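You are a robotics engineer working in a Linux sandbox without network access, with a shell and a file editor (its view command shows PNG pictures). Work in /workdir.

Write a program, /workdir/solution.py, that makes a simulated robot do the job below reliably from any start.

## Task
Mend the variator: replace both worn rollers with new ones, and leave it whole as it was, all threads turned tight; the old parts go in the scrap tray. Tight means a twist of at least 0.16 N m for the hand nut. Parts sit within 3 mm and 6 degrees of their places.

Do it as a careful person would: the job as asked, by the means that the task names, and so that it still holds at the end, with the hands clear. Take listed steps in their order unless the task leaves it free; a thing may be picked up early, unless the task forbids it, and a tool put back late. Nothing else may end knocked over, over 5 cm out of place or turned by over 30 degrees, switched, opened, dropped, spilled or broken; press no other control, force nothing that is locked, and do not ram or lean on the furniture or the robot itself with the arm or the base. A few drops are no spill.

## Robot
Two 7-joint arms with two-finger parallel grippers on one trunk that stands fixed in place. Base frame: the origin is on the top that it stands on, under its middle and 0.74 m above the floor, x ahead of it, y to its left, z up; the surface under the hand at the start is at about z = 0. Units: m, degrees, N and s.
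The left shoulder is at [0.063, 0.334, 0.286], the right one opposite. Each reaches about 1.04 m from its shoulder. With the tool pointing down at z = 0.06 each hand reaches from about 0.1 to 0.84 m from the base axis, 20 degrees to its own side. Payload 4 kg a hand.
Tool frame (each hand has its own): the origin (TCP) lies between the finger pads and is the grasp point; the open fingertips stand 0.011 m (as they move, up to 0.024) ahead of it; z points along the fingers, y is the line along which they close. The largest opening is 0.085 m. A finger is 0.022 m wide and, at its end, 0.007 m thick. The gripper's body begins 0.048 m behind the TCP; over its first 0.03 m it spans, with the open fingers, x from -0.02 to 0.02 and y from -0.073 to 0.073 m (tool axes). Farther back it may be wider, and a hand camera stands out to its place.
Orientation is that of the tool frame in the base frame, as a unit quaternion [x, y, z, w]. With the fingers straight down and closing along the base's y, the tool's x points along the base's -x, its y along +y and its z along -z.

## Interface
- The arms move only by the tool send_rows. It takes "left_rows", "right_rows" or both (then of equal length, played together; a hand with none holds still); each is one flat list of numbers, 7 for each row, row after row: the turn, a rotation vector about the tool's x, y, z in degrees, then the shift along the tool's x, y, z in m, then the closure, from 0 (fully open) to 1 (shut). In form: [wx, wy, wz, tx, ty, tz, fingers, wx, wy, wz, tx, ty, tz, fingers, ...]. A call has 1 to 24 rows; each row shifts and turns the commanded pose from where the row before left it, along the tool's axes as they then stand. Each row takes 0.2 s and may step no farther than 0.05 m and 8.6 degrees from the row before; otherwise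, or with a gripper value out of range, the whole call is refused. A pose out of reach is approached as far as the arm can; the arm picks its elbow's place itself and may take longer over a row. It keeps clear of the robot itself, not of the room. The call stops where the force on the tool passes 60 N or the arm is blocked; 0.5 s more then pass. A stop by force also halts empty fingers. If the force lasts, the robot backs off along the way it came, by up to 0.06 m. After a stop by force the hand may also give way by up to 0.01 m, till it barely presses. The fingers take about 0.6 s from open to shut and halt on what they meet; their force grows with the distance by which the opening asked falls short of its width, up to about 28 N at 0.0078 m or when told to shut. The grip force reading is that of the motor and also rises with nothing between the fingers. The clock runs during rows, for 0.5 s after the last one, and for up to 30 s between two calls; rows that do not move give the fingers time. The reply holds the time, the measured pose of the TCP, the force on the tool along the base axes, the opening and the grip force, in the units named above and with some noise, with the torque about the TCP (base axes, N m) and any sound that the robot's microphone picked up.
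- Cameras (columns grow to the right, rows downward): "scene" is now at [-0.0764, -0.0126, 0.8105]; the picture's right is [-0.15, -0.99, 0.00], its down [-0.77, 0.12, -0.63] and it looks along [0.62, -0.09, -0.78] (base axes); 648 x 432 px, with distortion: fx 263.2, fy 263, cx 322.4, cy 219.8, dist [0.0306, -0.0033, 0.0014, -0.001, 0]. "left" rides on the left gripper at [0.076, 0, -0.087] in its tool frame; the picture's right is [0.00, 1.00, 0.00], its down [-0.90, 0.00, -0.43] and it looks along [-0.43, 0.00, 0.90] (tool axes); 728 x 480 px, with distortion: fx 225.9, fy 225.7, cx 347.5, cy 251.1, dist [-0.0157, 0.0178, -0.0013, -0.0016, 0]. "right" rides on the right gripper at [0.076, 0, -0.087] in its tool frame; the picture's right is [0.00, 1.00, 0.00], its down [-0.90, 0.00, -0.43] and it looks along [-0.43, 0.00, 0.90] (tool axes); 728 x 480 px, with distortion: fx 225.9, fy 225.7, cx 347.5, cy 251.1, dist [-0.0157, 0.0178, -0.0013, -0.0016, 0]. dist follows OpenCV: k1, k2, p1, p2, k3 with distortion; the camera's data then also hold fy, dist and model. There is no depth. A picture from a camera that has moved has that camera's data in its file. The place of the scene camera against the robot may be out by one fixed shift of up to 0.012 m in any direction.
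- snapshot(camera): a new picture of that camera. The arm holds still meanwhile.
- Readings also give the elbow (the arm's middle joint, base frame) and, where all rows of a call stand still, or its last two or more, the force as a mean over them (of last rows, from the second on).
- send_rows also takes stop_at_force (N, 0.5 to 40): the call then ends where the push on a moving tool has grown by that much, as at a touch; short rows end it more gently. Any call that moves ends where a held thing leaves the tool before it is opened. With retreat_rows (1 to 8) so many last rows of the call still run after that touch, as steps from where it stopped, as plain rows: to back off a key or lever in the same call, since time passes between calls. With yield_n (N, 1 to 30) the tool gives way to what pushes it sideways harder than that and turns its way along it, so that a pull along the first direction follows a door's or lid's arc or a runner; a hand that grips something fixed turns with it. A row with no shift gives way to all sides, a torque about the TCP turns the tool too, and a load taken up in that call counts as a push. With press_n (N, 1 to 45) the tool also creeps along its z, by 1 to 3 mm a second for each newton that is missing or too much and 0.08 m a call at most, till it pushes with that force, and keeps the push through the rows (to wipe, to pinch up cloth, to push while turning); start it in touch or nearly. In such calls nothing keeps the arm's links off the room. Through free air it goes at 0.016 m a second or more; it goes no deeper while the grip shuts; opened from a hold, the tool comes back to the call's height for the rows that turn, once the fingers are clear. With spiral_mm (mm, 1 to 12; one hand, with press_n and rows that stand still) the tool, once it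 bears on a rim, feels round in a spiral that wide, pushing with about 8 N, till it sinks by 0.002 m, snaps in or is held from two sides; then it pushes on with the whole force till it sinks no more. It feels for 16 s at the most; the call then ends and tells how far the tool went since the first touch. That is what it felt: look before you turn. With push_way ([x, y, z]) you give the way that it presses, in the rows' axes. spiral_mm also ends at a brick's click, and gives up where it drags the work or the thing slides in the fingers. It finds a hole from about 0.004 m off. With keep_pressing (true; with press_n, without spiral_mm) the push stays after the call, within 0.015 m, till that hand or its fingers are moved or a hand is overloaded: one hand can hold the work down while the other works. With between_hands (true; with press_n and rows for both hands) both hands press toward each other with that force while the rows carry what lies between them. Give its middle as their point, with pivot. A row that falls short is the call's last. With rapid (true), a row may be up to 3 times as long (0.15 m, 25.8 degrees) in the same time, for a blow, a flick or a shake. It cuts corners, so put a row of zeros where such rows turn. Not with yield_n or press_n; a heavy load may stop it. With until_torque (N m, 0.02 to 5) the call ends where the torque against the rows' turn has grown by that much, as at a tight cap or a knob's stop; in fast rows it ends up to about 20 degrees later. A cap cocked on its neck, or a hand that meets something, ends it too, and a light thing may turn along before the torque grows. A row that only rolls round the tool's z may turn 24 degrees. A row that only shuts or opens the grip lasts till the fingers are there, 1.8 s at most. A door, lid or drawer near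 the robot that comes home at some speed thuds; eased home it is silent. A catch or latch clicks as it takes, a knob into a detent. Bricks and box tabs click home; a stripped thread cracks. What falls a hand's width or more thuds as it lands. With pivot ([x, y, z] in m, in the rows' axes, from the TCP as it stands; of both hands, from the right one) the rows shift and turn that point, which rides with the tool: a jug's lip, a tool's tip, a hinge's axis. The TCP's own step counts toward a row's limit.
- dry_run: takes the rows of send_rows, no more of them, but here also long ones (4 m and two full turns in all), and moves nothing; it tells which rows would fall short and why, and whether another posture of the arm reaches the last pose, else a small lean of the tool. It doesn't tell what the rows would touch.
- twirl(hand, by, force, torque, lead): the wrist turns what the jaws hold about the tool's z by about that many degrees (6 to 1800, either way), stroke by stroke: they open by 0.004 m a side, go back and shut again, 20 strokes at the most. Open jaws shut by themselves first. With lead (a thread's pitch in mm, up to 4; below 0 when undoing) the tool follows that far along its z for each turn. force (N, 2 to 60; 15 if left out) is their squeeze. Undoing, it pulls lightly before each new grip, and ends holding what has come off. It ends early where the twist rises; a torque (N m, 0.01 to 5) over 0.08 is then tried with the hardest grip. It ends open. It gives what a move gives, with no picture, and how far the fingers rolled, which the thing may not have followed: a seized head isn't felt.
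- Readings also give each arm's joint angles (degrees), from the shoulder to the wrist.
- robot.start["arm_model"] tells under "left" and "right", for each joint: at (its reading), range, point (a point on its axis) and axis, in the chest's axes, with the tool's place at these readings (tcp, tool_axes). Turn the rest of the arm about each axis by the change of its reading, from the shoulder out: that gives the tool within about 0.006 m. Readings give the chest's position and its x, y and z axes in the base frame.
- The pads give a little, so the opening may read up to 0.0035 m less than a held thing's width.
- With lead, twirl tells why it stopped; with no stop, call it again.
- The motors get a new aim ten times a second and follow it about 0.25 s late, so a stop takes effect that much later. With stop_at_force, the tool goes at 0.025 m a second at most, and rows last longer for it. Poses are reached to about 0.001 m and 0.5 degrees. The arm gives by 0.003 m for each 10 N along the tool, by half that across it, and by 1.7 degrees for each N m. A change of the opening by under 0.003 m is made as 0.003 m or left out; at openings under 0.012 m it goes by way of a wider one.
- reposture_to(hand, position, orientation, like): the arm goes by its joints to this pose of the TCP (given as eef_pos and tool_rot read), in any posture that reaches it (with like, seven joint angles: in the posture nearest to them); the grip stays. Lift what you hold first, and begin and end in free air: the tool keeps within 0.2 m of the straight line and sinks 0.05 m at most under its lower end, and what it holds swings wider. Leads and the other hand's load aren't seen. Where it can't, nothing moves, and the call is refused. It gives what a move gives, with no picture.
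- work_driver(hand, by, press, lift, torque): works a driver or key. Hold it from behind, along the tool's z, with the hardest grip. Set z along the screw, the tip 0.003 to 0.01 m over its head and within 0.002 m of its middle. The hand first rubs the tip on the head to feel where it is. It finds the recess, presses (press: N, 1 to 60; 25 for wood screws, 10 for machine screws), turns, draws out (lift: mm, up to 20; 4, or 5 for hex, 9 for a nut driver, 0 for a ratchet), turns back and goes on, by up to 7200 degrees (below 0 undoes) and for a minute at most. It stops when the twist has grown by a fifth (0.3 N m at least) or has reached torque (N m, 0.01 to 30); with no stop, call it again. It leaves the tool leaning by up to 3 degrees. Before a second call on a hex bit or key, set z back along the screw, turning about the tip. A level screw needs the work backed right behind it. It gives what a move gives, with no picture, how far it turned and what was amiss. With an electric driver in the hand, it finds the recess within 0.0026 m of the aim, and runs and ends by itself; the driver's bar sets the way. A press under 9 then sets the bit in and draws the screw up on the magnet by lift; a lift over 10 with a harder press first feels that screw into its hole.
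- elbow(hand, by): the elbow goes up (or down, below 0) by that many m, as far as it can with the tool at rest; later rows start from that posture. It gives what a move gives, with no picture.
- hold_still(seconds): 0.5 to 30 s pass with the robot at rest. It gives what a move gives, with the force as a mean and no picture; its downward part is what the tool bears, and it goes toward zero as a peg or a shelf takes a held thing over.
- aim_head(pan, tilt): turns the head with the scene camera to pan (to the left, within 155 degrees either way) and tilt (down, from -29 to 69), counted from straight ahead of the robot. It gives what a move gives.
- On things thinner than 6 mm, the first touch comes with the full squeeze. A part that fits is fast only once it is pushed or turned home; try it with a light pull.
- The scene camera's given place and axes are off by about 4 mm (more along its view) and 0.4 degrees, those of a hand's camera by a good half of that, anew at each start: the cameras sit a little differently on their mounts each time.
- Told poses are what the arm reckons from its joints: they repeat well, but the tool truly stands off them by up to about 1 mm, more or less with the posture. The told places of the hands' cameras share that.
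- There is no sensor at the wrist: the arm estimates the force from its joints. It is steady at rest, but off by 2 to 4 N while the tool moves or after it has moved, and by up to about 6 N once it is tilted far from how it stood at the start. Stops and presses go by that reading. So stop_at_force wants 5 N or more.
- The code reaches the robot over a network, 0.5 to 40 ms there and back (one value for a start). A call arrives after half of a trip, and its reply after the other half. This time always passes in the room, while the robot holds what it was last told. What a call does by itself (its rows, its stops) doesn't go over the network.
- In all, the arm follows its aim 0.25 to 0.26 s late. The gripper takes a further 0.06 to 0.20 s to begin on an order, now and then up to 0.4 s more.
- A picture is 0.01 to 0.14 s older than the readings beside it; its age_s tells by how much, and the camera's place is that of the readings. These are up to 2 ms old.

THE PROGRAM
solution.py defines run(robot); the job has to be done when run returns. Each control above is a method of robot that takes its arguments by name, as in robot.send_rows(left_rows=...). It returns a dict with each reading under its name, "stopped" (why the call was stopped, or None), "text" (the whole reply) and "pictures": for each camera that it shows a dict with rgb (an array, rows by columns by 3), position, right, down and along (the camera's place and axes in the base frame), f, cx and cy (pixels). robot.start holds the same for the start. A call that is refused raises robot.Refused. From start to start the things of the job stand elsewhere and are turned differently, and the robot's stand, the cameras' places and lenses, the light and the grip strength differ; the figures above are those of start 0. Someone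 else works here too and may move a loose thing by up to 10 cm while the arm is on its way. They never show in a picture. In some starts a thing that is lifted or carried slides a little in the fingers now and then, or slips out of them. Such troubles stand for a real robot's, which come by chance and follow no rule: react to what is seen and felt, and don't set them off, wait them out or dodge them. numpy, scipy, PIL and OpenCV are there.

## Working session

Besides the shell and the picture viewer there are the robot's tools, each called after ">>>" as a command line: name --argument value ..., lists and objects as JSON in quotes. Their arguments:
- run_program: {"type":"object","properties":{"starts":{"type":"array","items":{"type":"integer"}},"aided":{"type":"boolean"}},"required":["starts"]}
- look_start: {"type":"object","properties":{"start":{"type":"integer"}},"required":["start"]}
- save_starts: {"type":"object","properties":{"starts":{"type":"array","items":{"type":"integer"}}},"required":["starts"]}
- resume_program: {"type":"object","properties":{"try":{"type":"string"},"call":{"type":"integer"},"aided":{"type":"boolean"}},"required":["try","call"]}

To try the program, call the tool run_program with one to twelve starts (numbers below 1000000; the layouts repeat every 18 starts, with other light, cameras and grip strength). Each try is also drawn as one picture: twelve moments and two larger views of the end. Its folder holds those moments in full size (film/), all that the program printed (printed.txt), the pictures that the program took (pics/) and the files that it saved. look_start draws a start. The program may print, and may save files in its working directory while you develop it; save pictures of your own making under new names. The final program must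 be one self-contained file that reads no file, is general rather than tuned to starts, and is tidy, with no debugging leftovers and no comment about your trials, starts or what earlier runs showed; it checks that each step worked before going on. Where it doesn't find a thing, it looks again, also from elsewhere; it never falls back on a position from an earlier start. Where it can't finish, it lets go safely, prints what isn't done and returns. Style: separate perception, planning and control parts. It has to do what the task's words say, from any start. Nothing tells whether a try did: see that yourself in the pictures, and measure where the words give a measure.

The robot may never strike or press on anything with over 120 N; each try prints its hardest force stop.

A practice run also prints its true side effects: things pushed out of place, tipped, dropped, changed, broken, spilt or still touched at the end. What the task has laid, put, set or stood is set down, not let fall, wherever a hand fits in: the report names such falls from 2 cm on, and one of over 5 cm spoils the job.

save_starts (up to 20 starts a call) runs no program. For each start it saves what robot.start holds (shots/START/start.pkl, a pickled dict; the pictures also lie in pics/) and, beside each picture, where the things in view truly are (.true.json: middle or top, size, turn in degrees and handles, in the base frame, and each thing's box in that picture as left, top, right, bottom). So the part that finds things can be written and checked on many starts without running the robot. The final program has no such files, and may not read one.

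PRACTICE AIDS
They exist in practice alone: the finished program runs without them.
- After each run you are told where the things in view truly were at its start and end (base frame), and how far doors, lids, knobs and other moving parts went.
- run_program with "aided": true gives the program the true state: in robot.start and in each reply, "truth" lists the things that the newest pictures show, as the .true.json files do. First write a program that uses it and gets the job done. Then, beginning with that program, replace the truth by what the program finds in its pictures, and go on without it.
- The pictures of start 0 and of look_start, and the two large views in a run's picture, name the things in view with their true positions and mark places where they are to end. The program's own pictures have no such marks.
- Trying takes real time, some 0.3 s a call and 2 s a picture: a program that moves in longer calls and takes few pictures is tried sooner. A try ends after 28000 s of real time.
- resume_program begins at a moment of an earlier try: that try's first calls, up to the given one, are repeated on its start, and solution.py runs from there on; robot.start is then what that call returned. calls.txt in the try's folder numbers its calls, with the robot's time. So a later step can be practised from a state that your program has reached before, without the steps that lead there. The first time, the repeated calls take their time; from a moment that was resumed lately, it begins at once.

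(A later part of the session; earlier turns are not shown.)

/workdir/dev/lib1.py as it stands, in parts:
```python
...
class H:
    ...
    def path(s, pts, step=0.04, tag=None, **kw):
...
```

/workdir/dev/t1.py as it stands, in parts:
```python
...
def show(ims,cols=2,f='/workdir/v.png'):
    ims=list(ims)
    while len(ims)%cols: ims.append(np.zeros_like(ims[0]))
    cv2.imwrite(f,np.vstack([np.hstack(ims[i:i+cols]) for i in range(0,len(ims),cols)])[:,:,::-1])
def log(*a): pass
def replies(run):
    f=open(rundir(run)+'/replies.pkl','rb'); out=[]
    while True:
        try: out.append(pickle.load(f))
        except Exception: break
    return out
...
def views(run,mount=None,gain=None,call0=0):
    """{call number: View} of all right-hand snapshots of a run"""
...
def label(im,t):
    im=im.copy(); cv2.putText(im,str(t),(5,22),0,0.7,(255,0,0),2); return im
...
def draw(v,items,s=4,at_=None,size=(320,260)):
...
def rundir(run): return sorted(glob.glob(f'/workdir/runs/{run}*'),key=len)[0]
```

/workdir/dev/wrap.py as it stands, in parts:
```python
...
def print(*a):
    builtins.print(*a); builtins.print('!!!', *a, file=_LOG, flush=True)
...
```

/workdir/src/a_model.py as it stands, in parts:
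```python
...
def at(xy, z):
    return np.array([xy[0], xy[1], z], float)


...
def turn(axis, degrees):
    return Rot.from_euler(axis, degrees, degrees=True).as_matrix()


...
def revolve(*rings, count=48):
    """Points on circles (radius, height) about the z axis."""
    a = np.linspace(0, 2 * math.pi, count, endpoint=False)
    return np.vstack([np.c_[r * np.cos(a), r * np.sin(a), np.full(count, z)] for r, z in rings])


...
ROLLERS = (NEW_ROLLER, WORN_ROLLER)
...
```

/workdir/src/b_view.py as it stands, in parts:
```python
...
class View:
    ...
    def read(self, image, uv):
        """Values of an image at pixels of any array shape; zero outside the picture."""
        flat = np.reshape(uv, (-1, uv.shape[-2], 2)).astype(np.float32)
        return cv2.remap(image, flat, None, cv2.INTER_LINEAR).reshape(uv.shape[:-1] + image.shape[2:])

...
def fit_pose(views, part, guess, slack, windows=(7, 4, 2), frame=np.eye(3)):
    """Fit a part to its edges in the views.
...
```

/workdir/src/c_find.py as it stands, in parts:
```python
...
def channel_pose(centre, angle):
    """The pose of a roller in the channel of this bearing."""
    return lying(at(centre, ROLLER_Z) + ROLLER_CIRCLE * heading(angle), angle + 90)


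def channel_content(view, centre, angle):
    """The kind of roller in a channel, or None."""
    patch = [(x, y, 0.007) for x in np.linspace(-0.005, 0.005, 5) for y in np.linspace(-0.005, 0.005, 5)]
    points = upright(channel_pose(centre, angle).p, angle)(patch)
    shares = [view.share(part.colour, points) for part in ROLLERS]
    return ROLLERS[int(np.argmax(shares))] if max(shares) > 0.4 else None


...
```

View /workdir/v.png

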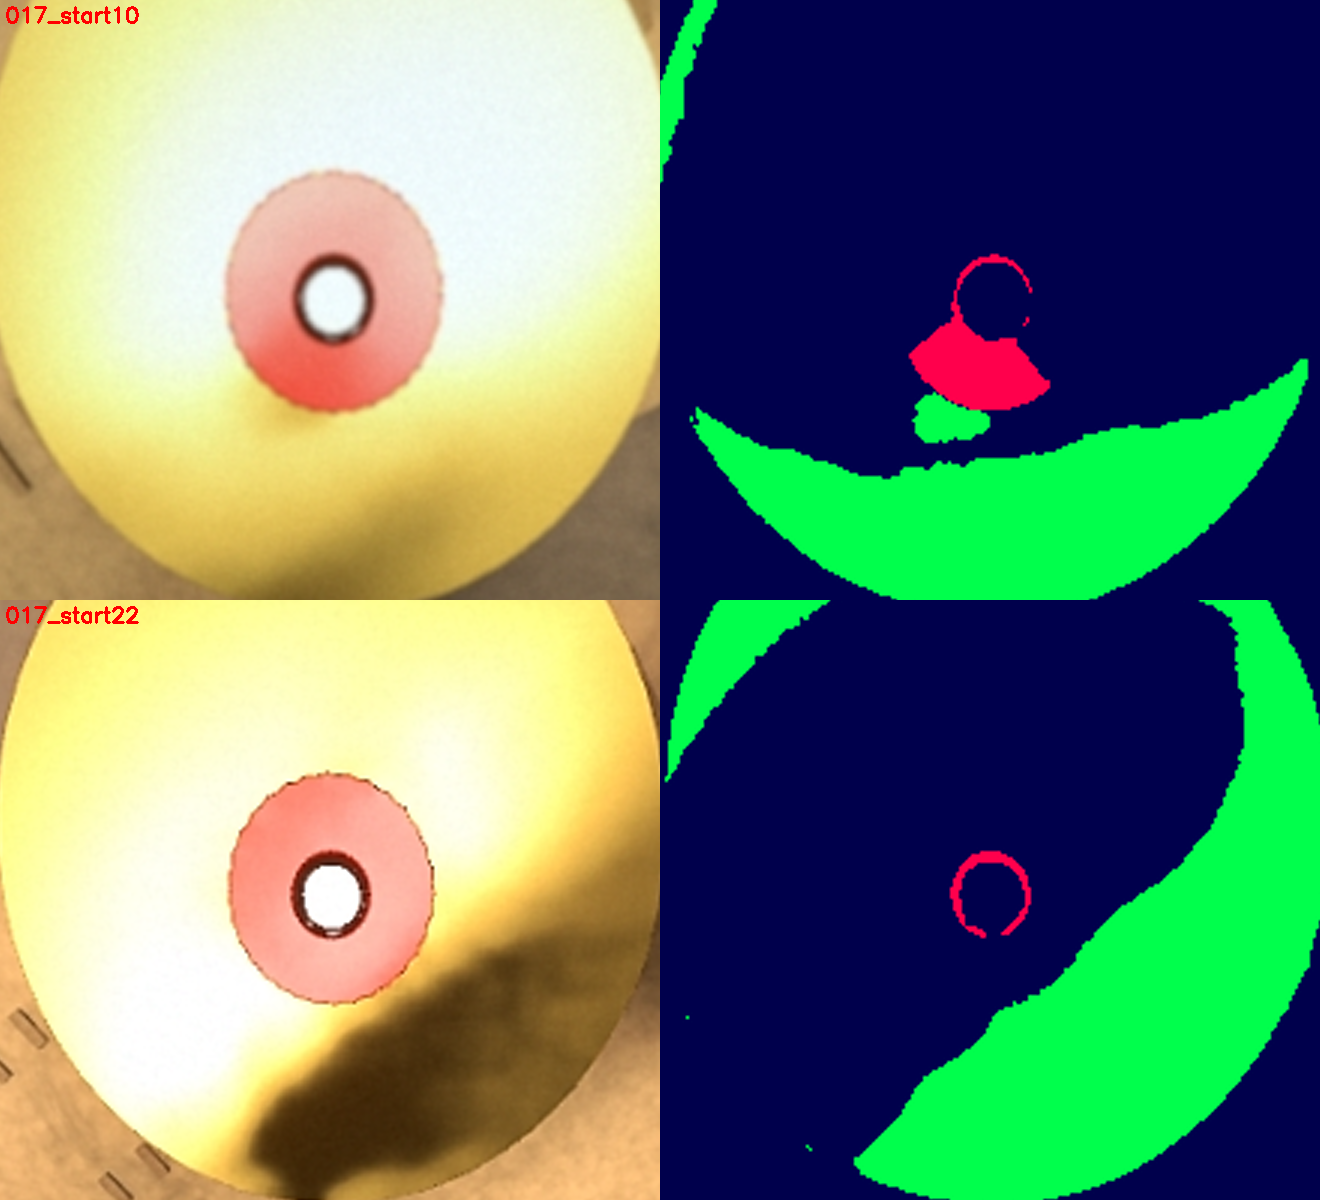

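```bash
cd /workdir; for s in 9 10 15 16; do echo "## $s"; grep -n -B14 -A16 "fingers missed" runs/017_start$s/log.txt | cut -c1-175 | sed -E 's/^[0-9]+[-:]//'; done
```

```text
## 9
    seat washer True [0.2, -0.4, -0.6]
159 278.4 send 1  [519.8, -231.7, 159.6] y-91.0 g47.7 F[0.3, -1.6, 2.6] Tz-0.12 j-21,65  
160 279.5 send 3  [519.8, -231.2, 205.1] y-91.0 g47.7 F[0.4, -1.1, 1.0] Tz-0.17 j-22,67  
161 snap 
    variator <[520.0, -231.5, 96.0] ax[0.0, 0.0] sp-0.0> [520.1, -231.2]
    is_on washer <[520.1, -231.4, 137.3] ax[0.0, 0.1] sp-0.0> 0.908 1.0
=== step 10 screw the hand nut tight (after call 161)
162 281.9 send 9  [637.1, -160.0, 79.3] y-135.0 g50.9 F[-0.2, 0.3, 2.5] Tz-0.09 j-9,23  
163 snap 
      T hand nut [638, -153, 18] yaw -48.0 tilt 0
    pick hand nut <[636.0, -160.3, 9.0] ax[0.0, -0.0] sp-127.2> -> <[636.2, -159.0, 9.0] ax[-0.0, -0.0] sp-0.0> G(T<[636.0, -160.3, 33.5] y-135.0 l0.0> faces=False)
164 282.7 send 1  [636.4, -159.1, 55.6] y-135.0 g50.9 F[-0.6, -0.6, 1.4] Tz-0.04 j-9,23  
165 284.2 send 5 stop_=6.0 [636.2, -159.3, 32.5] y-135.0 g50.9 F[-1.2, -0.9, 1.5] Tz-0.12 j-8,23  
166 285.3 send 1  [635.9, -158.8, 33.2] y-135.0 g0.0 F[-0.4, -0.4, 1.9] Tz-0.1 j-8,23  
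!!! Trying again: the fingers missed the hand nut.
167 286.4 send 1  [635.9, -158.8, 33.1] y-135.0 g32.0 F[0.0, -0.8, 1.4] Tz-0.13 j-8,23  
168 287.5 send 3  [635.9, -159.2, 53.4] y-135.0 g32.0 F[-0.5, -0.3, 0.0] Tz-0.07 j-9,23  
169 290.2 send 11  [466.2, -284.1, 202.9] y-135.0 g32.0 F[0.3, -1.3, 0.4] Tz-0.08 j-11,34  
170 snap 
      T hand nut [661, -77, 18] yaw -59.0 tilt 0
    variator <[519.7, -231.5, 95.7] ax[0.0, 0.0] sp0.0> [519.7, -231.5]
    is_on hand nut <[519.7, -231.5, 143.0] ax[0.0, 0.0] sp0.0> 0 0.0
171 292.6 send 9  [637.1, -159.2, 79.1] y-120.2 g49.9 F[-1.0, 0.5, 3.1] Tz-0.04 j-12,36  
172 snap 
    pick hand nut <[636.2, -159.0, 9.0] ax[-0.0, -0.0] sp-127.2> -> <[660.8, -78.4, 9.0] ax[0.0, -0.0] sp-0.0> G(T<[636.2, -159.0, 33.5] y-120.0 l0.0> faces=False)
173 294.1 send 5  [660.1, -78.8, 77.1] y-89.9 g49.9 F[0.0, -1.2, 3.2] Tz-0.06 j-18,59  
174 snap 
    pick hand nut <[660.8, -78.4, 9.0] ax[0.0, -0.0] sp-127.2> -> <[661.1, -79.0, 9.0] ax[-0.0, 0.0] sp-0.0> G(T<[660.8, -78.4, 33.5] y-90.0 l0.0> faces=False)
175 295.0 send 1  [661.2, -79.2, 55.4] y-90.0 g49.9 F[-0.7, -1.0, 1.0] Tz-0.1 j-18,59  
176 296.5 send 5 stop_=6.0 [661.1, -78.9, 32.9] y-90.0 g49.9 F[0.0, 0.5, 2.2] Tz0.01 j-18,58  
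177 297.9 send 1  [661.3, -79.0, 33.6] y-90.0 g35.5 F[-0.7, 0.0, 2.4] Tz-0.07 j-18,58  
## 10
137 snap 
      T sliding pulley [520, -230, 89] yaw 1.0 tilt 0
      T variator roller [501, -264, 93] yaw -120.0 tilt 4
      T variator roller [538, -197, 94] yaw -118.0 tilt 11
      T ramp plate [520, -230, 112] yaw 2.0 tilt 0
      T worn roller [818, -79, 25] yaw 0.0 tilt 52
    variator <[519.7, -227.9, 66.0] ax[-0.0, 0.0] sp0.0> [519.7, -227.8]
=== step 8 put the dust cover on (after call 137)
138 248.0 send 8  [371.1, -121.2, 107.9] y-90.3 g41.5 F[0.0, 1.0, 0.6] Tz0.15 j-23,40  
139 snap 
    pick dust cover <[370.4, -121.3, 9.0] ax[0.0, -0.0] sp-0.0> -> <[370.7, -121.8, 9.2] ax[0.0, 0.1] sp-0.0> G(T<[370.4, -121.3, 63.0] y-90.0 l0.0> faces=False)
140 248.8 send 1  [370.7, -121.9, 84.8] y-90.2 g41.5 F[0.0, 0.4, 1.1] Tz0.23 j-21,38  
141 250.3 send 5 stop_=6.0 [371.0, -121.5, 63.4] y-89.7 g41.5 F[0.2, 0.8, 1.4] Tz0.25 j-19,37  
142 251.4 send 1  [370.9, -121.5, 63.3] y-89.7 g0.0 F[0.1, 0.8, 1.5] Tz0.24 j-19,37  
!!! Trying again: the fingers missed the dust cover.
143 252.5 send 1  [370.9, -121.5, 63.3] y-89.7 g31.9 F[0.1, 0.8, 1.4] Tz0.24 j-19,37  
144 253.4 send 2  [370.6, -121.9, 83.2] y-89.7 g31.9 F[0.1, 0.6, -0.8] Tz-0.02 j-21,38  
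145 255.9 send 10  [520.6, -304.4, 202.7] y-89.7 g31.9 F[-1.1, 1.8, 0.0] Tz0.06 j-23,76  
146 snap 
      T dust cover [377, -71, 29] yaw 0.0 tilt 0
    variator <[519.6, -228.1, 65.9] ax[-0.0, 0.0] sp0.0> [519.7, -227.8]
    is_on dust cover <[519.7, -227.8, 96.0] ax[0.0, 0.0] sp0.0> 0 0.0
147 258.3 send 9  [370.6, -120.9, 108.0] y-89.7 g42.0 F[-0.2, 0.1, 0.8] Tz0.16 j-23,40  
148 snap 
    pick dust cover <[370.7, -121.8, 9.2] ax[0.0, 0.1] sp-0.0> -> <[377.1, -69.9, 9.0] ax[0.0, 0.0] sp0.0> G(T<[370.7, -121.8, 63.2] y-90.0 l0.0> faces=False)
149 259.5 send 3  [377.7, -69.9, 107.1] y-90.3 g42.0 F[-0.2, -0.6, 0.9] Tz0.08 j-23,34  
150 snap 
    pick dust cover <[377.1, -69.9, 9.0] ax[0.0, 0.0] sp-0.0> -> <[376.9, -69.7, 9.1] ax[0.1, 0.0] sp-0.0> G(T<[377.1, -69.9, 63.0] y-90.0 l0.0> faces=False)
151 260.2 send 1  [377.3, -69.3, 85.2] y-90.2 g42.0 F[0.7, 1.1, 1.3] Tz0.26 j-21,33  
152 261.8 send 5 stop_=6.0 [377.7, -69.4, 62.9] y-89.8 g42.0 F[0.0, -0.5, 1.9] Tz0.12 j-20,32  
153 262.7 send 1  [377.2, -69.4, 63.6] y-89.7 g28.1 F[-1.3, 0.6, 2.2] Tz0.07 j-20,32  
## 15
136 256.6 send 4  [519.5, -231.1, 205.7] y-90.3 g44.3 F[0.9, 1.2, -1.0] Tz0.1 j-23,67  
137 snap 
      T sliding pulley [520, -231, 89] yaw 0.0 tilt 0
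      T variator roller [501, -265, 93] yaw -120.0 tilt 13
      T ramp plate [520, -230, 112] yaw 0.0 tilt 0
    variator <[520.1, -231.8, 66.0] ax[-0.0, -0.0] sp-0.0> [520.1, -231.9]
=== step 8 put the dust cover on (after call 137)
138 258.9 send 8  [372.0, -123.9, 107.8] y-90.0 g41.5 F[1.1, 1.6, 1.0] Tz0.16 j-23,40  
139 snap 
      T dust cover [371, -122, 29] yaw 0.0 tilt 0
    pick dust cover <[372.9, -123.8, 9.0] ax[0.0, 0.0] sp0.5> -> <[373.3, -123.6, 9.4] ax[0.0, 0.1] sp0.0> G(T<[372.9, -123.8, 63.0] y-90.0 l0.0> faces=False)
140 259.6 send 1  [373.8, -123.9, 84.9] y-90.0 g41.5 F[1.6, 1.1, 4.0] Tz0.11 j-22,39  
141 261.2 send 5 stop_=6.0 [373.1, -123.7, 63.4] y-90.0 g41.5 F[0.5, 0.2, 2.8] Tz0.21 j-19,37  
142 262.5 send 1  [373.1, -124.2, 63.4] y-90.0 g0.0 F[0.1, 1.3, 2.1] Tz0.06 j-19,37  
!!! Trying again: the fingers missed the dust cover.
143 263.6 send 1  [373.1, -124.1, 63.4] y-90.0 g31.9 F[0.2, 1.3, 2.1] Tz0.06 j-19,37  
144 264.8 send 3  [373.1, -124.0, 83.3] y-90.0 g31.9 F[0.7, 0.1, 1.0] Tz-0.14 j-21,38  
145 267.3 send 10  [519.4, -308.4, 203.5] y-90.0 g31.9 F[-1.0, 2.1, 2.2] Tz0.03 j-23,77  
146 snap 
      T dust cover [280, -124, 29] yaw 1.0 tilt 0
    variator <[520.1, -231.5, 66.4] ax[-0.0, 0.0] sp0.0> [520.2, -231.3]
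    is_on dust cover <[520.2, -231.3, 96.0] ax[0.0, 0.0] sp0.0> 0 0.0
147 269.7 send 9  [373.6, -123.3, 108.6] y-90.0 g41.8 F[0.1, 0.5, 1.1] Tz0.08 j-23,40  
148 snap 
    pick dust cover <[373.3, -123.6, 9.4] ax[0.0, 0.1] sp0.5> -> <[279.7, -124.8, 9.3] ax[0.2, 0.1] sp-0.0> G(T<[373.3, -123.6, 63.4] y-90.0 l0.0> faces=False)
149 271.1 send 4  [279.8, -125.0, 108.7] y-90.0 g41.8 F[2.0, 1.9, 1.2] Tz0.18 j-25,30  
150 snap 
    pick dust cover <[279.7, -124.8, 9.3] ax[0.2, 0.1] sp0.5> -> <[279.9, -125.0, 9.0] ax[0.0, 0.0] sp-0.0> G(T<[279.7, -124.8, 63.3] y-90.0 l0.0> faces=False)
151 271.9 send 1  [280.0, -124.7, 84.4] y-90.0 g41.8 F[-0.8, 0.6, 2.4] Tz0.12 j-22,27  
152 273.5 send 5 stop_=6.0 [280.0, -124.4, 63.4] y-90.0 g41.8 F[-0.2, -1.8, 2.5] Tz0.18 j-19,25  
153 275.1 send 1  [279.7, -124.5, 63.3] y-90.0 g27.9 F[-1.8, -2.6, 8.4] Tz0.15 j-19,25  
## 16
106 228.2 send 1  [539.0, -196.9, 119.1] y-121.3 g31.5 F[-1.1, 0.5, -1.4] Tz0.16 j-13,35  
107 229.3 send 3  [538.6, -196.2, 149.3] y-121.3 g31.5 F[-0.7, 1.3, -1.7] Tz-0.02 j-14,35  
108 230.9 send 5  [478.7, -296.6, 203.1] y-121.3 g31.5 F[-0.7, 2.1, -0.3] Tz-0.03 j-15,48  
109 snap 
      T variator roller [558, -230, 93] yaw -1.0 tilt 7
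      T variator roller [538, -198, 93] yaw 59.0 tilt 25
    variator <[517.8, -230.8, 65.7] ax[0.0, 0.0] sp-0.0> [518.4, -231.3]
    channels [517.8, -230.9] -1.5 28.5 [new roller new roller new roller new roller None new roller]
110 233.2 send 8  [668.8, -236.7, 86.6] y-94.9 g31.5 F[-0.7, 1.4, -2.6] Tz-0.15 j-17,67  
111 snap 
    pick new roller <[668.5, -236.8, 20.3] ax[-57.1, 5.1] sp-8.0> -> <[669.3, -237.5, 20.4] ax[-57.3, 1.9] sp-103.5> G(T<[668.5, -236.8, 42.0] y-95.1 l0.0> faces=True)
112 234.1 send 1  [670.1, -237.7, 65.3] y-91.8 g31.5 F[0.9, 2.6, -1.0] Tz0.05 j-18,69  
113 235.6 send 5 stop_=6.0 [669.0, -237.4, 41.9] y-91.7 g31.5 F[0.3, 1.4, -1.1] Tz-0.04 j-18,69  
114 236.7 send 1  [669.0, -237.3, 41.8] y-91.7 g0.0 F[0.2, 1.5, -1.2] Tz-0.05 j-18,69  
!!! Trying again: the fingers missed the new roller.
115 237.8 send 1  [669.0, -237.3, 41.8] y-91.7 g32.1 F[0.3, 1.4, -1.1] Tz-0.05 j-18,69  
116 238.8 send 2  [668.6, -237.4, 62.4] y-91.7 g32.1 F[-0.6, 0.6, -2.4] Tz-0.14 j-18,70  
117 241.1 send 9  [515.5, -307.6, 203.8] y-91.8 g32.1 F[0.1, 1.5, -0.9] Tz-0.06 j-23,75  
118 snap 
      T variator roller [729, -239, 21] yaw -94.0 tilt 20
    variator <[518.1, -230.6, 65.6] ax[0.0, 0.0] sp-0.0> [518.5, -231.1]
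    channels [518.1, -230.6] -1.25 28.75 [new roller new roller new roller new roller None new roller]
119 243.1 send 7  [669.5, -237.0, 87.5] y-91.8 g32.1 F[0.7, 2.1, 0.4] Tz-0.03 j-18,70  
120 snap 
    pick new roller <[669.3, -237.5, 20.4] ax[-57.3, 1.9] sp-103.5> -> <[727.3, -241.0, 20.3] ax[-57.3, 0.8] sp-4.2> G(T<[669.3, -237.5, 42.0] y-91.9 l0.0> faces=True)
121 244.6 send 3  [727.5, -241.8, 87.2] y-91.0 g32.1 F[-0.8, -0.1, -0.3] Tz-0.11 j-18,74  
122 snap 
    pick new roller <[727.3, -241.0, 20.3] ax[-57.3, 0.8] sp-4.2> -> <[728.0, -240.9, 20.3] ax[-57.1, 4.4] sp-49.8> G(T<[727.3, -241.0, 42.0] y-90.8 l0.0> faces=True)
123 245.5 send 1  [727.4, -241.0, 63.6] y-94.5 g32.1 F[-0.9, 0.6, -1.6] Tz-0.08 j-17,71  
124 247.0 send 5 stop_=6.0 [728.0, -241.1, 41.5] y-94.3 g32.1 F[-1.3, 1.7, -2.4] Tz-0.1 j-17,71  
125 248.1 send 1  [728.0, -241.1, 41.9] y-94.3 g18.0 F[-1.5, 1.7, -1.9] Tz-0.11 j-17,71  
```

```bash
cd /workdir; for s in 10 12; do echo "## $s"; grep -n -B9 -A30 "slipped out" runs/017_start$s/log.txt | cut -c1-190 | sed -E 's/^[0-9]+[-:]//' | grep -v "T variator\|T sliding\|T fan"; done
```

```text
## 10
    is_on washer <[520.1, -227.2, 137.3] ax[-0.0, 0.0] sp0.0> 0.908 0.95751953
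=== step 10 screw the hand nut tight (after call 172)
173 288.7 send 7  [623.7, -114.4, 78.4] y-89.8 g50.8 F[0.6, 0.7, -0.4] Tz0.14 j-18,58  
174 snap 
    pick hand nut <[623.0, -115.0, 9.0] ax[0.0, -0.0] sp-82.1> -> <[623.2, -113.5, 9.0] ax[0.0, 0.0] sp-0.0> G(T<[623.0, -115.0, 33.5] y-90.0 l0.0> faces=False)
175 289.5 send 1  [623.5, -113.9, 55.6] y-89.9 g50.8 F[-0.5, -1.0, 0.0] Tz0.16 j-18,58  
176 291.0 send 5 stop_=6.0 [622.8, -113.6, 33.0] y-89.9 g50.8 F[0.4, 0.7, 0.3] Tz0.09 j-18,58  
177 292.6 send 1  [622.8, -113.7, 33.2] y-89.9 g36.0 F[0.5, 0.8, 0.6] Tz0.02 j-18,58  
178 293.8 send 19  [623.1, -113.9, 147.2] y-89.9 g0.0 F[-0.7, 0.3, -0.6] Tz-0.09 j-20,60  stopped in row 5 (right hand): the held thing left the tool; the comma
!!! Trying again: the hand nut slipped out of the fingers.
179 295.1 send 1  [623.1, -113.7, 147.4] y-89.8 g31.9 F[-0.6, 0.6, -0.1] Tz0.17 j-20,60  
180 296.1 send 2  [622.7, -114.0, 167.8] y-89.8 g31.9 F[0.4, -0.2, -0.5] Tz-0.12 j-20,60  
181 298.2 send 8  [520.1, -303.8, 203.0] y-89.8 g31.9 F[-1.0, 2.0, -1.2] Tz0.05 j-22,77  
182 snap 
      T hand nut [627, -113, 18] yaw -10.0 tilt 0
    variator <[519.9, -227.7, 95.7] ax[-0.0, 0.0] sp-0.0> [519.9, -227.7]
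    is_on hand nut <[519.9, -227.7, 143.0] ax[0.0, 0.0] sp0.0> 0 0.0
183 299.3 send 3  [521.0, -380.0, 213.3] y-89.8 g31.9 F[-0.5, 1.1, -0.7] Tz0.14 j-22,86  
184 snap 
    search hand nut []
185 301.4 send 6  [658.9, -279.0, 272.7] y-89.8 g31.9 F[-0.2, -0.1, -1.0] Tz-0.03 j-20,78  
186 snap 
    search hand nut [<[626.4, -111.6, 9.0] ax[-0.0, 0.0] sp0.0>]
187 303.5 send 7  [626.3, -111.3, 78.5] y-90.2 g49.9 F[-0.3, 0.5, -1.3] Tz0.04 j-18,59  
188 snap 
    pick hand nut <[626.4, -111.6, 9.0] ax[-0.0, 0.0] sp0.0> -> <[626.7, -111.6, 9.0] ax[-0.0, 0.0] sp0.0> G(T<[626.4, -111.6, 33.5] y-90.0 l0.0> faces=False)
189 304.3 send 1  [627.5, -111.0, 55.6] y-90.0 g49.9 F[-0.1, 0.4, 1.3] Tz0.18 j-18,59  
190 305.8 send 5 stop_=6.0 [626.7, -112.1, 33.2] y-90.0 g49.9 F[0.5, 0.3, 1.5] Tz0.14 j-17,58  
191 307.4 send 1  [626.4, -112.1, 34.5] y-90.0 g35.5 F[1.3, 1.3, 3.0] Tz0.18 j-17,58  
192 311.8 send 19  [519.3, -227.9, 194.5] y-7.7 g35.5 F[-0.4, 1.5, -1.4] Tz0.06 j-43,138  
193 snap 
      T hand nut [520, -228, 178] yaw 73.0 tilt 0
    hold hand nut <[0.6, 0.0, 25.5] ax[-0.1, 0.2] sp90.0> -> <[-1.6, 1.5, 25.8] ax[0.0, 0.2] sp90.0>
    variator <[519.7, -227.4, 96.0] ax[-0.0, 0.0] sp0.0> [519.7, -227.4]
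194 312.5 send 1  [517.3, -229.2, 187.3] y-7.2 g35.5 F[0.0, -0.1, -0.5] Tz0.26 j-43,138  
195 314.4 send 7 stop_=6.0 [518.9, -229.3, 179.0] y-7.2 g35.2 F[-0.4, -0.3, 1.9] Tz0.1 j-42,138  stopped in row 7 (right hand): the force on the tool changed by as muc
    nut touch True [1.0, -0.6, -0.8]
196 319.7 send 24  [520.3, -229.3, 178.3] y-175.0 g35.2 F[-0.5, -5.6, -0.8] Tz0.24 j0,-7  
197 324.6 send 22  [518.8, -229.5, 177.4] y32.2 g35.2 F[2.7, 0.4, -4.9] Tz0.15 j39,-140  
198 326.1 send 4 stop_=6.0 [518.8, -229.6, 177.4] y32.2 g35.2 F[-0.4, 1.0, 0.1] Tz0.11 j39,-140  stopped in row 4 (right hand): the force on the tool changed by as muc
## 12
    variator <[519.1, -232.2, 65.8] ax[0.0, -0.0] sp-0.0> [518.9, -231.1]
=== step 8 put the dust cover on (after call 146)
147 268.9 send 8  [371.2, -123.0, 107.9] y-90.0 g41.6 F[-1.4, 0.1, 2.4] Tz-0.12 j-18,44  
148 snap 
    pick dust cover <[372.3, -123.3, 9.0] ax[0.0, -0.0] sp-0.2> -> <[372.6, -123.3, 9.1] ax[0.0, 0.0] sp-0.0> G(T<[372.3, -123.3, 63.0] y-90.0 l0.0> faces=False)
149 269.7 send 1  [372.7, -123.6, 85.2] y-90.0 g41.6 F[-1.3, -1.1, 3.4] Tz-0.15 j-16,42  
150 271.2 send 5 stop_=6.0 [372.5, -123.7, 63.1] y-90.0 g41.6 F[1.4, -0.4, 2.2] Tz0.0 j-15,42  
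151 272.1 send 1  [372.3, -123.7, 63.1] y-89.8 g28.0 F[0.8, -0.8, 1.5] Tz0.14 j-15,42  
152 273.3 send 14  [372.9, -123.3, 162.8] y-89.8 g0.0 F[1.6, 1.9, 0.6] Tz-0.01 j-21,47  stopped in row 4 (right hand): the held thing left the tool; the comma
!!! Trying again: the dust cover slipped out of the fingers.
153 274.4 send 1  [372.9, -123.3, 162.6] y-89.8 g32.0 F[0.6, 1.1, 0.2] Tz0.17 j-21,47  
154 275.3 send 2  [373.3, -123.2, 182.8] y-89.8 g32.0 F[-1.6, -1.1, -0.8] Tz0.02 j-21,48  
155 277.2 send 7  [518.6, -307.8, 202.9] y-89.8 g32.0 F[0.9, 0.1, 0.2] Tz-0.05 j-16,80  
156 snap 
      T dust cover [372, -124, 29] yaw 0.0 tilt 0
    variator <[519.7, -232.0, 66.2] ax[-0.0, -0.0] sp-0.0> [519.2, -231.4]
    is_on dust cover <[519.2, -231.4, 96.0] ax[0.0, 0.0] sp0.0> 0 0.0
157 278.4 send 3  [518.6, -383.8, 213.2] y-89.8 g32.0 F[1.3, 0.2, 0.0] Tz0.06 j-16,90  
158 snap 
    search dust cover []
159 280.2 send 6  [661.1, -281.8, 272.1] y-89.8 g32.0 F[0.2, -0.4, 1.4] Tz-0.01 j-15,80  
160 snap 
    search dust cover [<[372.1, -124.8, 8.9] ax[-0.1, -0.0] sp-0.0>]
161 283.2 send 12  [372.9, -124.3, 107.6] y-89.9 g42.0 F[-0.7, -1.0, 1.4] Tz0.15 j-18,44  
162 snap 
    pick dust cover <[372.1, -124.8, 8.9] ax[-0.1, -0.0] sp-0.0> -> <[371.6, -124.8, 9.2] ax[0.0, 0.1] sp-0.0> G(T<[372.1, -124.8, 62.9] y-90.0 l0.0> faces=False)
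163 284.0 send 1  [371.6, -124.6, 84.6] y-90.0 g42.0 F[1.0, -1.1, 1.9] Tz0.0 j-17,42  
164 285.5 send 5 stop_=6.0 [371.6, -124.4, 63.1] y-89.9 g42.0 F[0.8, -0.3, 3.1] Tz0.0 j-16,41  
165 286.6 send 1  [371.7, -125.1, 63.5] y-90.2 g28.0 F[0.7, 0.1, 6.0] Tz0.18 j-16,41  
166 289.9 send 14  [518.8, -232.5, 223.2] y-90.2 g28.0 F[1.3, 0.0, 0.3] Tz0.12 j-16,71  
167 snap 
      T dust cover [519, -232, 189] yaw 0.0 tilt 0
    hold dust cover <[0.4, -0.0, 54.3] ax[-0.0, -0.1] sp89.8> -> <[-0.8, -0.1, 54.8] ax[0.2, -0.0] sp89.8>
168 290.7 send 1  [519.0, -230.7, 215.5] y-90.2 g28.0 F[1.2, -1.2, -0.4] Tz0.14 j-16,70  
169 294.4 send 14 stop_=6.0 [519.3, -231.0, 150.6] y-90.2 g28.0 F[1.2, -0.5, -0.5] Tz-0.07 j-15,69  stopped in row 14 (right hand): the force on the tool changed by as mu
    seat dust cover True [0.0, -0.4, -0.2]
170 295.5 send 1  [519.4, -231.0, 150.6] y-90.2 g42.4 F[0.8, -0.3, 1.8] Tz-0.07 j-15,69  
171 296.6 send 3  [519.6, -230.5, 204.6] y-90.2 g42.4 F[2.1, -1.3, 1.5] Tz0.06 j-16,70  
172 snap 
      T dust cover [519, -231, 116] yaw 0.0 tilt 0
--
    is_on washer <[519.5, -231.0, 137.4] ax[0.0, 0.1] sp-0.0> 0.9405 0.9980469
=== step 10 screw the hand nut tight (after call 184)
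185 314.0 send 8  [631.9, -69.8, 79.1] y-90.0 g50.8 F[1.1, 0.4, 0.9] Tz0.01 j-14,58  
186 snap 
    pick hand nut <[630.7, -69.6, 9.0] ax[0.0, -0.0] sp-81.6> -> <[630.7, -72.6, 9.1] ax[0.0, -0.0] sp-0.0> G(T<[630.7, -69.6, 33.5] y-90.0 l0.0> faces=False)
187 314.8 send 1  [631.3, -73.2, 55.5] y-90.0 g50.8 F[1.2, -1.1, 1.0] Tz0.08 j-14,58  
188 316.3 send 5 stop_=6.0 [629.8, -72.7, 32.7] y-89.9 g50.8 F[0.5, -0.8, 1.8] Tz0.1 j-14,58  
189 317.9 send 1  [629.8, -72.7, 32.8] y-89.9 g36.0 F[0.4, -0.9, 2.0] Tz0.11 j-14,58  
190 319.4 send 18  [629.9, -72.3, 163.9] y-90.0 g0.0 F[2.4, 0.0, 1.8] Tz-0.09 j-15,59  stopped in row 6 (right hand): the held thing left the tool; the comma
!!! Trying again: the hand nut slipped out of the fingers.
191 320.5 send 1  [630.3, -72.1, 164.4] y-90.0 g32.0 F[2.0, 0.4, 1.9] Tz-0.02 j-15,59  
192 321.4 send 2  [629.7, -72.6, 184.8] y-89.8 g32.0 F[1.1, 1.0, 0.6] Tz0.06 j-15,60  
193 323.8 send 9  [519.1, -307.6, 202.7] y-90.0 g32.0 F[1.3, -0.7, 0.8] Tz0.22 j-18,79  
194 snap 
      T hand nut [632, -50, 18] yaw -11.0 tilt 0
    variator <[519.5, -230.9, 95.9] ax[-0.0, 0.0] sp0.0> [519.8, -230.9]
    is_on hand nut <[519.8, -230.9, 143.0] ax[0.0, 0.0] sp0.0> 0 0.0
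195 325.1 send 3  [519.6, -384.1, 213.3] y-90.0 g32.0 F[-0.1, -1.0, 1.7] Tz0.0 j-17,90  
196 snap 
    search hand nut []
197 327.1 send 6  [660.0, -280.9, 272.6] y-89.9 g32.0 F[1.2, -0.3, 1.6] Tz-0.1 j-16,80  
198 snap 
    search hand nut []
199 329.6 send 9  [350.4, -281.9, 273.1] y-90.0 g32.0 F[-0.6, 0.4, -0.4] Tz0.16 j-20,80  
200 snap 
    search hand nut []
201 335.1 send 24  [350.5, -202.6, 272.3] y-262.9 g32.0 F[0.9, -1.5, 1.3] Tz0.31 j-19,-108  
202 336.0 send 2  [350.3, -200.0, 272.3] y-270.0 g32.0 F[0.4, -0.7, 0.0] Tz-0.08 j-18,-116  
203 snap 
    search hand nut [<[631.2, -50.2, 9.0] ax[0.0, 0.0] sp0.0>]
204 340.2 send 18  [632.2, -49.9, 78.5] y-150.0 g50.0 F[1.4, -1.9, 1.3] Tz0.05 j-35,-13  
205 snap 
    pick hand nut <[631.2, -50.2, 9.0] ax[0.0, 0.0] sp0.0> -> <[630.4, -51.0, 9.1] ax[0.0, 0.0] sp-0.0> G(T<[631.2, -50.2, 33.5] y-150.0 l0.0> faces=False)
206 341.0 send 1  [630.5, -51.0, 55.9] y-150.0 g50.0 F[-0.1, -0.7, 0.9] Tz0.04 j-34,-14  
207 342.5 send 5 stop_=6.0 [630.4, -50.3, 33.3] y-150.0 g50.0 F[0.9, -1.0, 1.4] Tz-0.07 j-34,-15  
208 344.2 send 1  [630.6, -50.5, 33.3] y-150.0 g35.6 F[1.1, -1.2, 1.6] Tz-0.07 j-34,-15  
209 349.5 send 24  [525.2, -221.8, 192.8] y-15.7 g35.6 F[2.9, 0.3, 0.8] Tz0.06 j-73,111  
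210 350.4 send 2  [518.8, -230.7, 193.0] y-7.9 g35.6 F[0.1, -0.4, 1.3] Tz0.05 j-76,118  
211 snap 
      T hand nut [518, -231, 178] yaw 131.0 tilt 0
```

```bash
cd /workdir; grep -n -B6 -A14 "slipped out" runs/016_start5/log.txt | cut -c1-190 | sed -E 's/^[0-9]+[-:]//' | grep -v "T variator\|T sliding\|T fan"; cat > /tmp/a.py <<'E'
exec(open('/workdir/dev/t1.py').read())
for run in ('016_start5','017_start10','017_start12'):
    for n,(name,kw,rep) in enumerate(replies(run)):
        if rep.get('stopped') and 'left the tool' in rep['stopped']:
            print(run,n,rep['stopped'],[l for l in rep['text'].split('\n') if not l.startswith(('left','right','chest','head'))])
E
python /tmp/a.py; ls runs/017_start12; cat runs/017_start12/printed.txt | tail; grep -h "    hold" runs/01[4-7]*/log.txt | python3 -c "
import sys,re
for l in sys.stdin:
    m=re.findall(r'<\[([^\]]*)\] ax\[([^\]]*)\]',l)
    if len(m)<2: print('NONE',l.strip()); continue
    a,b=[[float(x) for x in k[0].split(',')] for k in m]
    d=max(abs(x-y) for x,y in zip(a,b))
    if d>4: print(l.strip())
"
```

```text
154 snap 
    pick washer <[625.8, -82.8, 9.0] ax[0.0, -0.0] sp-0.5> -> <[626.8, -82.9, 9.0] ax[0.0, 0.0] sp0.0> G(T<[625.8, -82.8, 32.6] y-90.0 l0.0> faces=False)
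155 271.2 send 1  [626.1, -83.6, 53.7] y-90.0 g48.4 F[2.4, 0.0, 1.0] Tz-0.13 j-29,50  
156 272.7 send 5 stop_=6.0 [626.8, -83.4, 32.2] y-90.0 g48.4 F[1.5, 0.4, 0.8] Tz-0.12 j-30,49  
157 274.3 send 1  [626.8, -83.5, 32.5] y-90.0 g34.0 F[1.4, -0.1, 0.2] Tz-0.13 j-30,49  
158 276.1 send 15  [626.3, -83.7, 188.9] y-90.0 g0.0 F[0.9, -0.6, 0.2] Tz-0.14 j-32,53  stopped in row 7 (right hand): the held thing left the tool; the comma
!!! Trying again: the washer slipped out of the fingers.
159 277.0 send 1  [626.3, -83.7, 188.9] y-90.0 g32.0 F[0.6, -0.6, 0.6] Tz-0.13 j-32,53  
160 277.9 send 2  [625.9, -83.7, 209.1] y-90.0 g32.0 F[1.7, -0.7, -0.6] Tz-0.13 j-32,54  
161 280.0 send 8  [470.8, -307.0, 203.0] y-90.0 g32.0 F[1.0, 0.4, -0.9] Tz-0.09 j-37,70  
162 snap 
      T clamp washer [635, -81, 12] yaw -1.0 tilt 0
    variator <[472.4, -230.5, 95.9] ax[-0.0, 0.0] sp0.0> [472.4, -230.9]
    is_on washer <[472.4, -230.9, 137.0] ax[0.0, 0.0] sp0.0> 0 0.40559897
163 281.2 send 3  [471.4, -383.0, 213.0] y-90.0 g32.0 F[0.7, -0.3, 1.1] Tz-0.11 j-38,81  
164 snap 
    search washer []
165 283.1 send 6  [613.0, -282.8, 272.8] y-90.0 g32.0 F[-0.1, 0.0, 0.3] Tz-0.12 j-35,71  
166 snap 
    search washer [<[638.4, -81.2, 9.0] ax[-0.0, 0.0] sp0.0>]
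167 285.6 send 9  [638.6, -80.8, 77.4] y-90.0 g48.0 F[1.2, -0.1, -0.3] Tz-0.27 j-28,52  
016_start5 158 stopped in row 7 (right hand): the held thing left the tool; the commanded pose is now the measured one ['clock: 276.1', 'stopped in row 7 (right hand): the held thing left the tool; the commanded pose is now the measured one']
017_start10 178 stopped in row 5 (right hand): the held thing left the tool; the commanded pose is now the measured one ['clock: 293.8', 'stopped in row 5 (right hand): the held thing left the tool; the commanded pose is now the measured one']
017_start12 152 stopped in row 4 (right hand): the held thing left the tool; the commanded pose is now the measured one ['clock: 273.3', 'stopped in row 4 (right hand): the held thing left the tool; the commanded pose is now the measured one']
017_start12 190 stopped in row 6 (right hand): the held thing left the tool; the commanded pose is now the measured one ['clock: 319.4', 'stopped in row 6 (right hand): the held thing left the tool; the commanded pose is now the measured one']
calls.txt
film
film.png
log.txt
pics
printed.txt
replies.pkl
solution.py
state0.txt
state1.txt
state10.txt
state11.txt
state2.txt
state3.txt
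state4.txt
state5.txt
state6.txt
state7.txt
state8.txt
state9.txt
Trying again: the dust cover slipped out of the fingers.
Trying again: the hand nut slipped out of the fingers.
The variator is mended.
hold dust cover <[0.4, -0.0, 54.2] ax[-0.0, 0.1] sp90.5> -> <[0.1, -0.6, 60.3] ax[0.1, 0.1] sp90.5>
hold hand nut <[0.1, 0.0, 24.4] ax[0.2, -0.0] sp172.3> -> <[1.2, -0.3, 33.9] ax[0.1, -0.0] sp172.3>
```

```bash
cd /workdir; cat > /tmp/a.py <<'E'
exec(open('/workdir/dev/t1.py').read())
import os
runs=sorted(os.path.basename(d) for d in glob.glob('/workdir/runs/01[5-7]*'))
best=[]
for run in runs:
    V=views(run)
    fr=[(float(((v.smooth[...,0]>235)*v.clear).mean()),run,c) for c,v in V.items()]
    fr.sort(reverse=True)
    print(run,[(round(f,2),c) for f,_,c in fr[:4]],'gain',np.round(list(V.values())[0].gain,2))
    best.append((fr[0],V[fr[0][2]]))
best.sort(key=lambda b:-b[0][0])
show([cv2.resize(label(v.rgb,f'{b[1]} {b[2]}'),None,fx=0.66,fy=0.66) for b,v in best[:9]],3)
E
python /tmp/a.py
```

```text
015_start1 [(0.07, 216), (0.02, 112), (0.02, 42), (0.02, 160)] gain [0.99 1.   1.  ]
015_start13 [(0.08, 213), (0.05, 50), (0.04, 6), (0.04, 155)] gain [0.99 1.   1.03]
015_start2 [(0.05, 202), (0.04, 41), (0.03, 7), (0.03, 125)] gain [1.05 1.   0.96]
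016_start3 [(0.09, 215), (0.03, 42), (0.03, 7), (0.03, 52)] gain [1.02 1.   0.97]
016_start4 [(0.05, 214), (0.03, 41), (0.02, 161), (0.02, 7)] gain [0.98 1.   1.  ]
016_start5 [(0.09, 162), (0.06, 164), (0.04, 40), (0.03, 121)] gain [0.98 1.   1.02]
016_start6 [(0.08, 223), (0.02, 7), (0.02, 154), (0.02, 128)] gain [0.98 1.   0.98]
016_start7 [(0.02, 234), (0.01, 7), (0.01, 3), (0.01, 149)] gain [1.   1.   0.94]
016_start8 [(0.05, 213), (0.02, 117), (0.01, 148), (0.0, 211)] gain [1.04 1.   0.99]
017_start10 [(0.12, 182), (0.1, 61), (0.1, 193), (0.1, 240)] gain [1.05 1.   0.98]
017_start11 [(0.04, 222), (0.02, 7), (0.01, 167), (0.01, 150)] gain [0.99 1.   0.94]
017_start12 [(0.14, 298), (0.1, 194), (0.06, 5), (0.05, 51)] gain [1.   1.   0.97]
017_start14 [(0.06, 232), (0.03, 50), (0.03, 148), (0.02, 110)] gain [1.03 1.   0.96]
017_start15 [(0.04, 215), (0.01, 51), (0.01, 155), (0.01, 160)] gain [0.98 1.   0.97]
017_start16 [(0.1, 223), (0.07, 69), (0.06, 177), (0.05, 49)] gain [0.97 1.   0.99]
017_start17 [(0.08, 205), (0.03, 7), (0.03, 112), (0.03, 126)] gain [1.06 1.   0.98]
017_start19 [(0.03, 7), (0.01, 221), (0.01, 170), (0.01, 70)] gain [1.   1.   0.99]
017_start20 [(0.09, 205), (0.05, 41), (0.03, 126), (0.03, 150)] gain [0.98 1.   0.95]
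017_start21 [(0.01, 234), (0.01, 145), (0.0, 140), (0.0, 232)] gain [0.96 1.   0.99]
017_start22 [(0.24, 162), (0.24, 41), (0.24, 204), (0.23, 157)] gain [0.98 1.   0.99]
017_start9 [(0.1, 170), (0.09, 216), (0.05, 51), (0.04, 156)] gain [0.98 1.   1.03]
```

View /workdir/v.png

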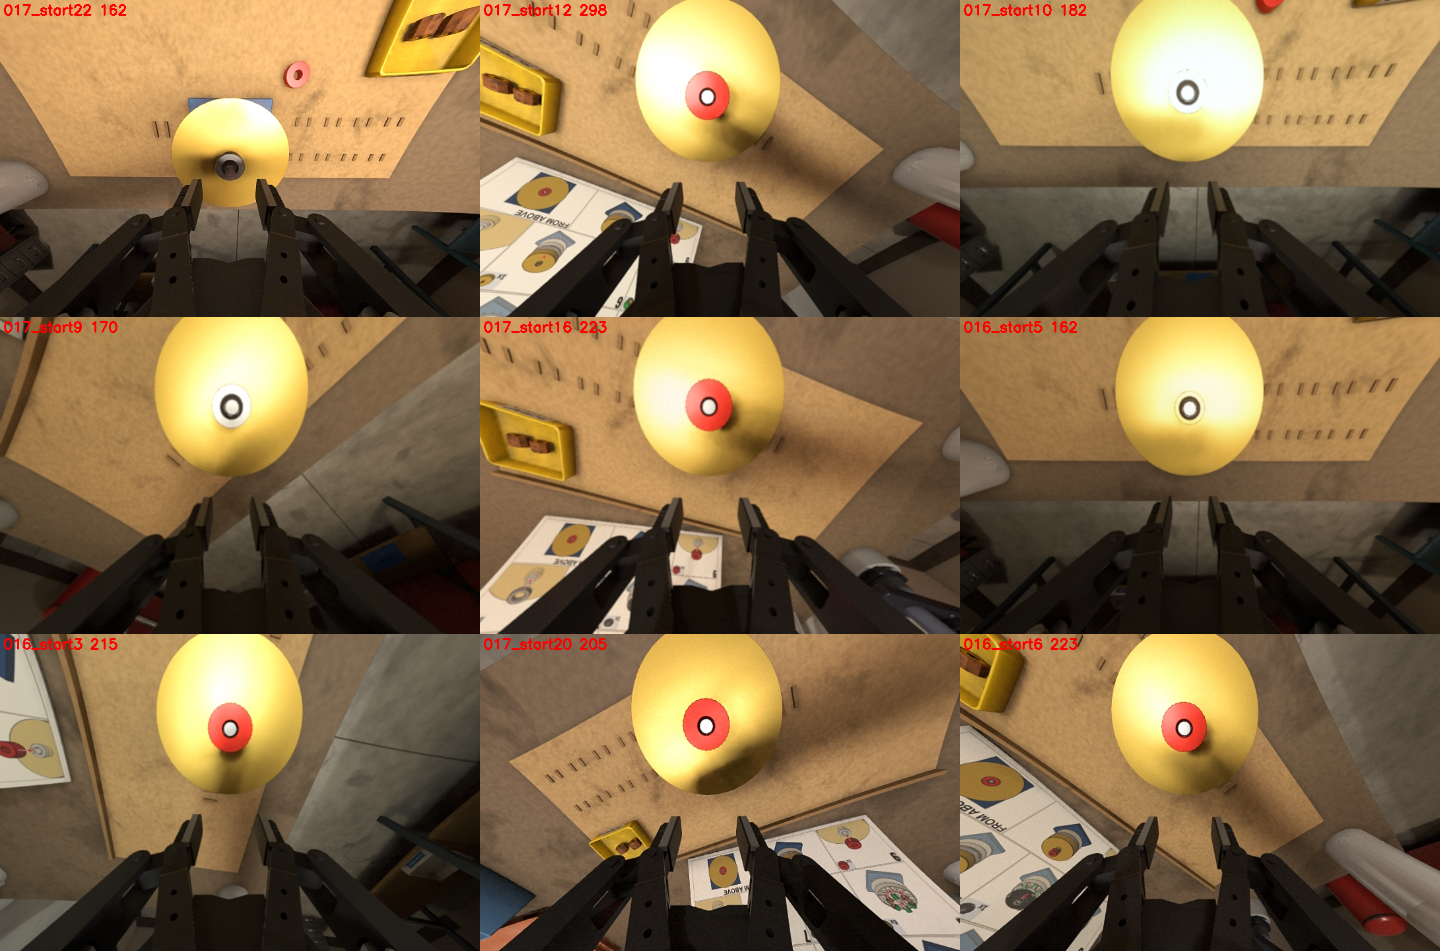

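```bash
cd /workdir; cat > /tmp/a.py <<'E'
exec(open('/workdir/dev/t1.py').read())
import os,re
runs=sorted(os.path.basename(d) for d in glob.glob('/workdir/runs/01[5-7]*'))
res={p.name:[] for p in ROLLERS}; keep=[]
for run in runs:
    V=views(run); last=None
    for l in open(rundir(run)+'/log.txt'):
        m=re.match(r'(\d+) snap',l)
        if m: last=int(m.group(1))
        m=re.match(r'    channels \[(.*?), (.*?)\] (\S+)',l)
        if m:
            v=V[last]; c=np.array([float(m.group(1)),float(m.group(2))])/1000; spin=float(m.group(3))
            items=[]
            for k in range(6):
                a=spin+60*k; part=channel_content(v,c,a)
                if part is None: continue
                g=channel_pose(c,a)
                pose,q=fit_pose([v],part,g,[0.003,0.001,0.001,1,0.01,2],(4,3,2),turn('z',a))
                d=(pose.p-g.p)@turn('z',a)*1000
                ring=g(revolve((0.0,0),count=1))
                res[part.name].append((q,*d)); items.append((part,pose,(255,0,0)))
            if len(keep)<6 and last%7==0: keep.append(draw(v,items,3,at(c,0.09),(330,300)))
for k,r in res.items():
    r=np.array(r); print(k,len(r)); print(np.percentile(r,[0,1,5,50,95,99,100],axis=0))
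show(keep[:4],2)
E
python /tmp/a.py
```

```text
new roller 677
[[ 0.47 -1.47 -1.21 -0.25]
 [ 0.58 -1.19 -1.17 -0.14]
 [ 0.65 -1.03 -1.06 -0.07]
 [ 0.84  0.46  0.61  0.05]
 [ 0.95  0.96  1.07  0.21]
 [ 0.98  1.04  1.18  0.27]
 [ 1.    1.23  1.28  0.36]]
worn roller 63
[[ 0.55 -1.43 -1.33 -0.15]
 [ 0.61 -1.42 -1.26 -0.15]
 [ 0.69 -1.36 -1.18 -0.12]
 [ 0.86 -1.12  0.84  0.02]
 [ 0.94  1.03  1.08  0.12]
 [ 0.94  1.1   1.13  0.15]
 [ 0.95  1.15  1.13  0.15]]
```

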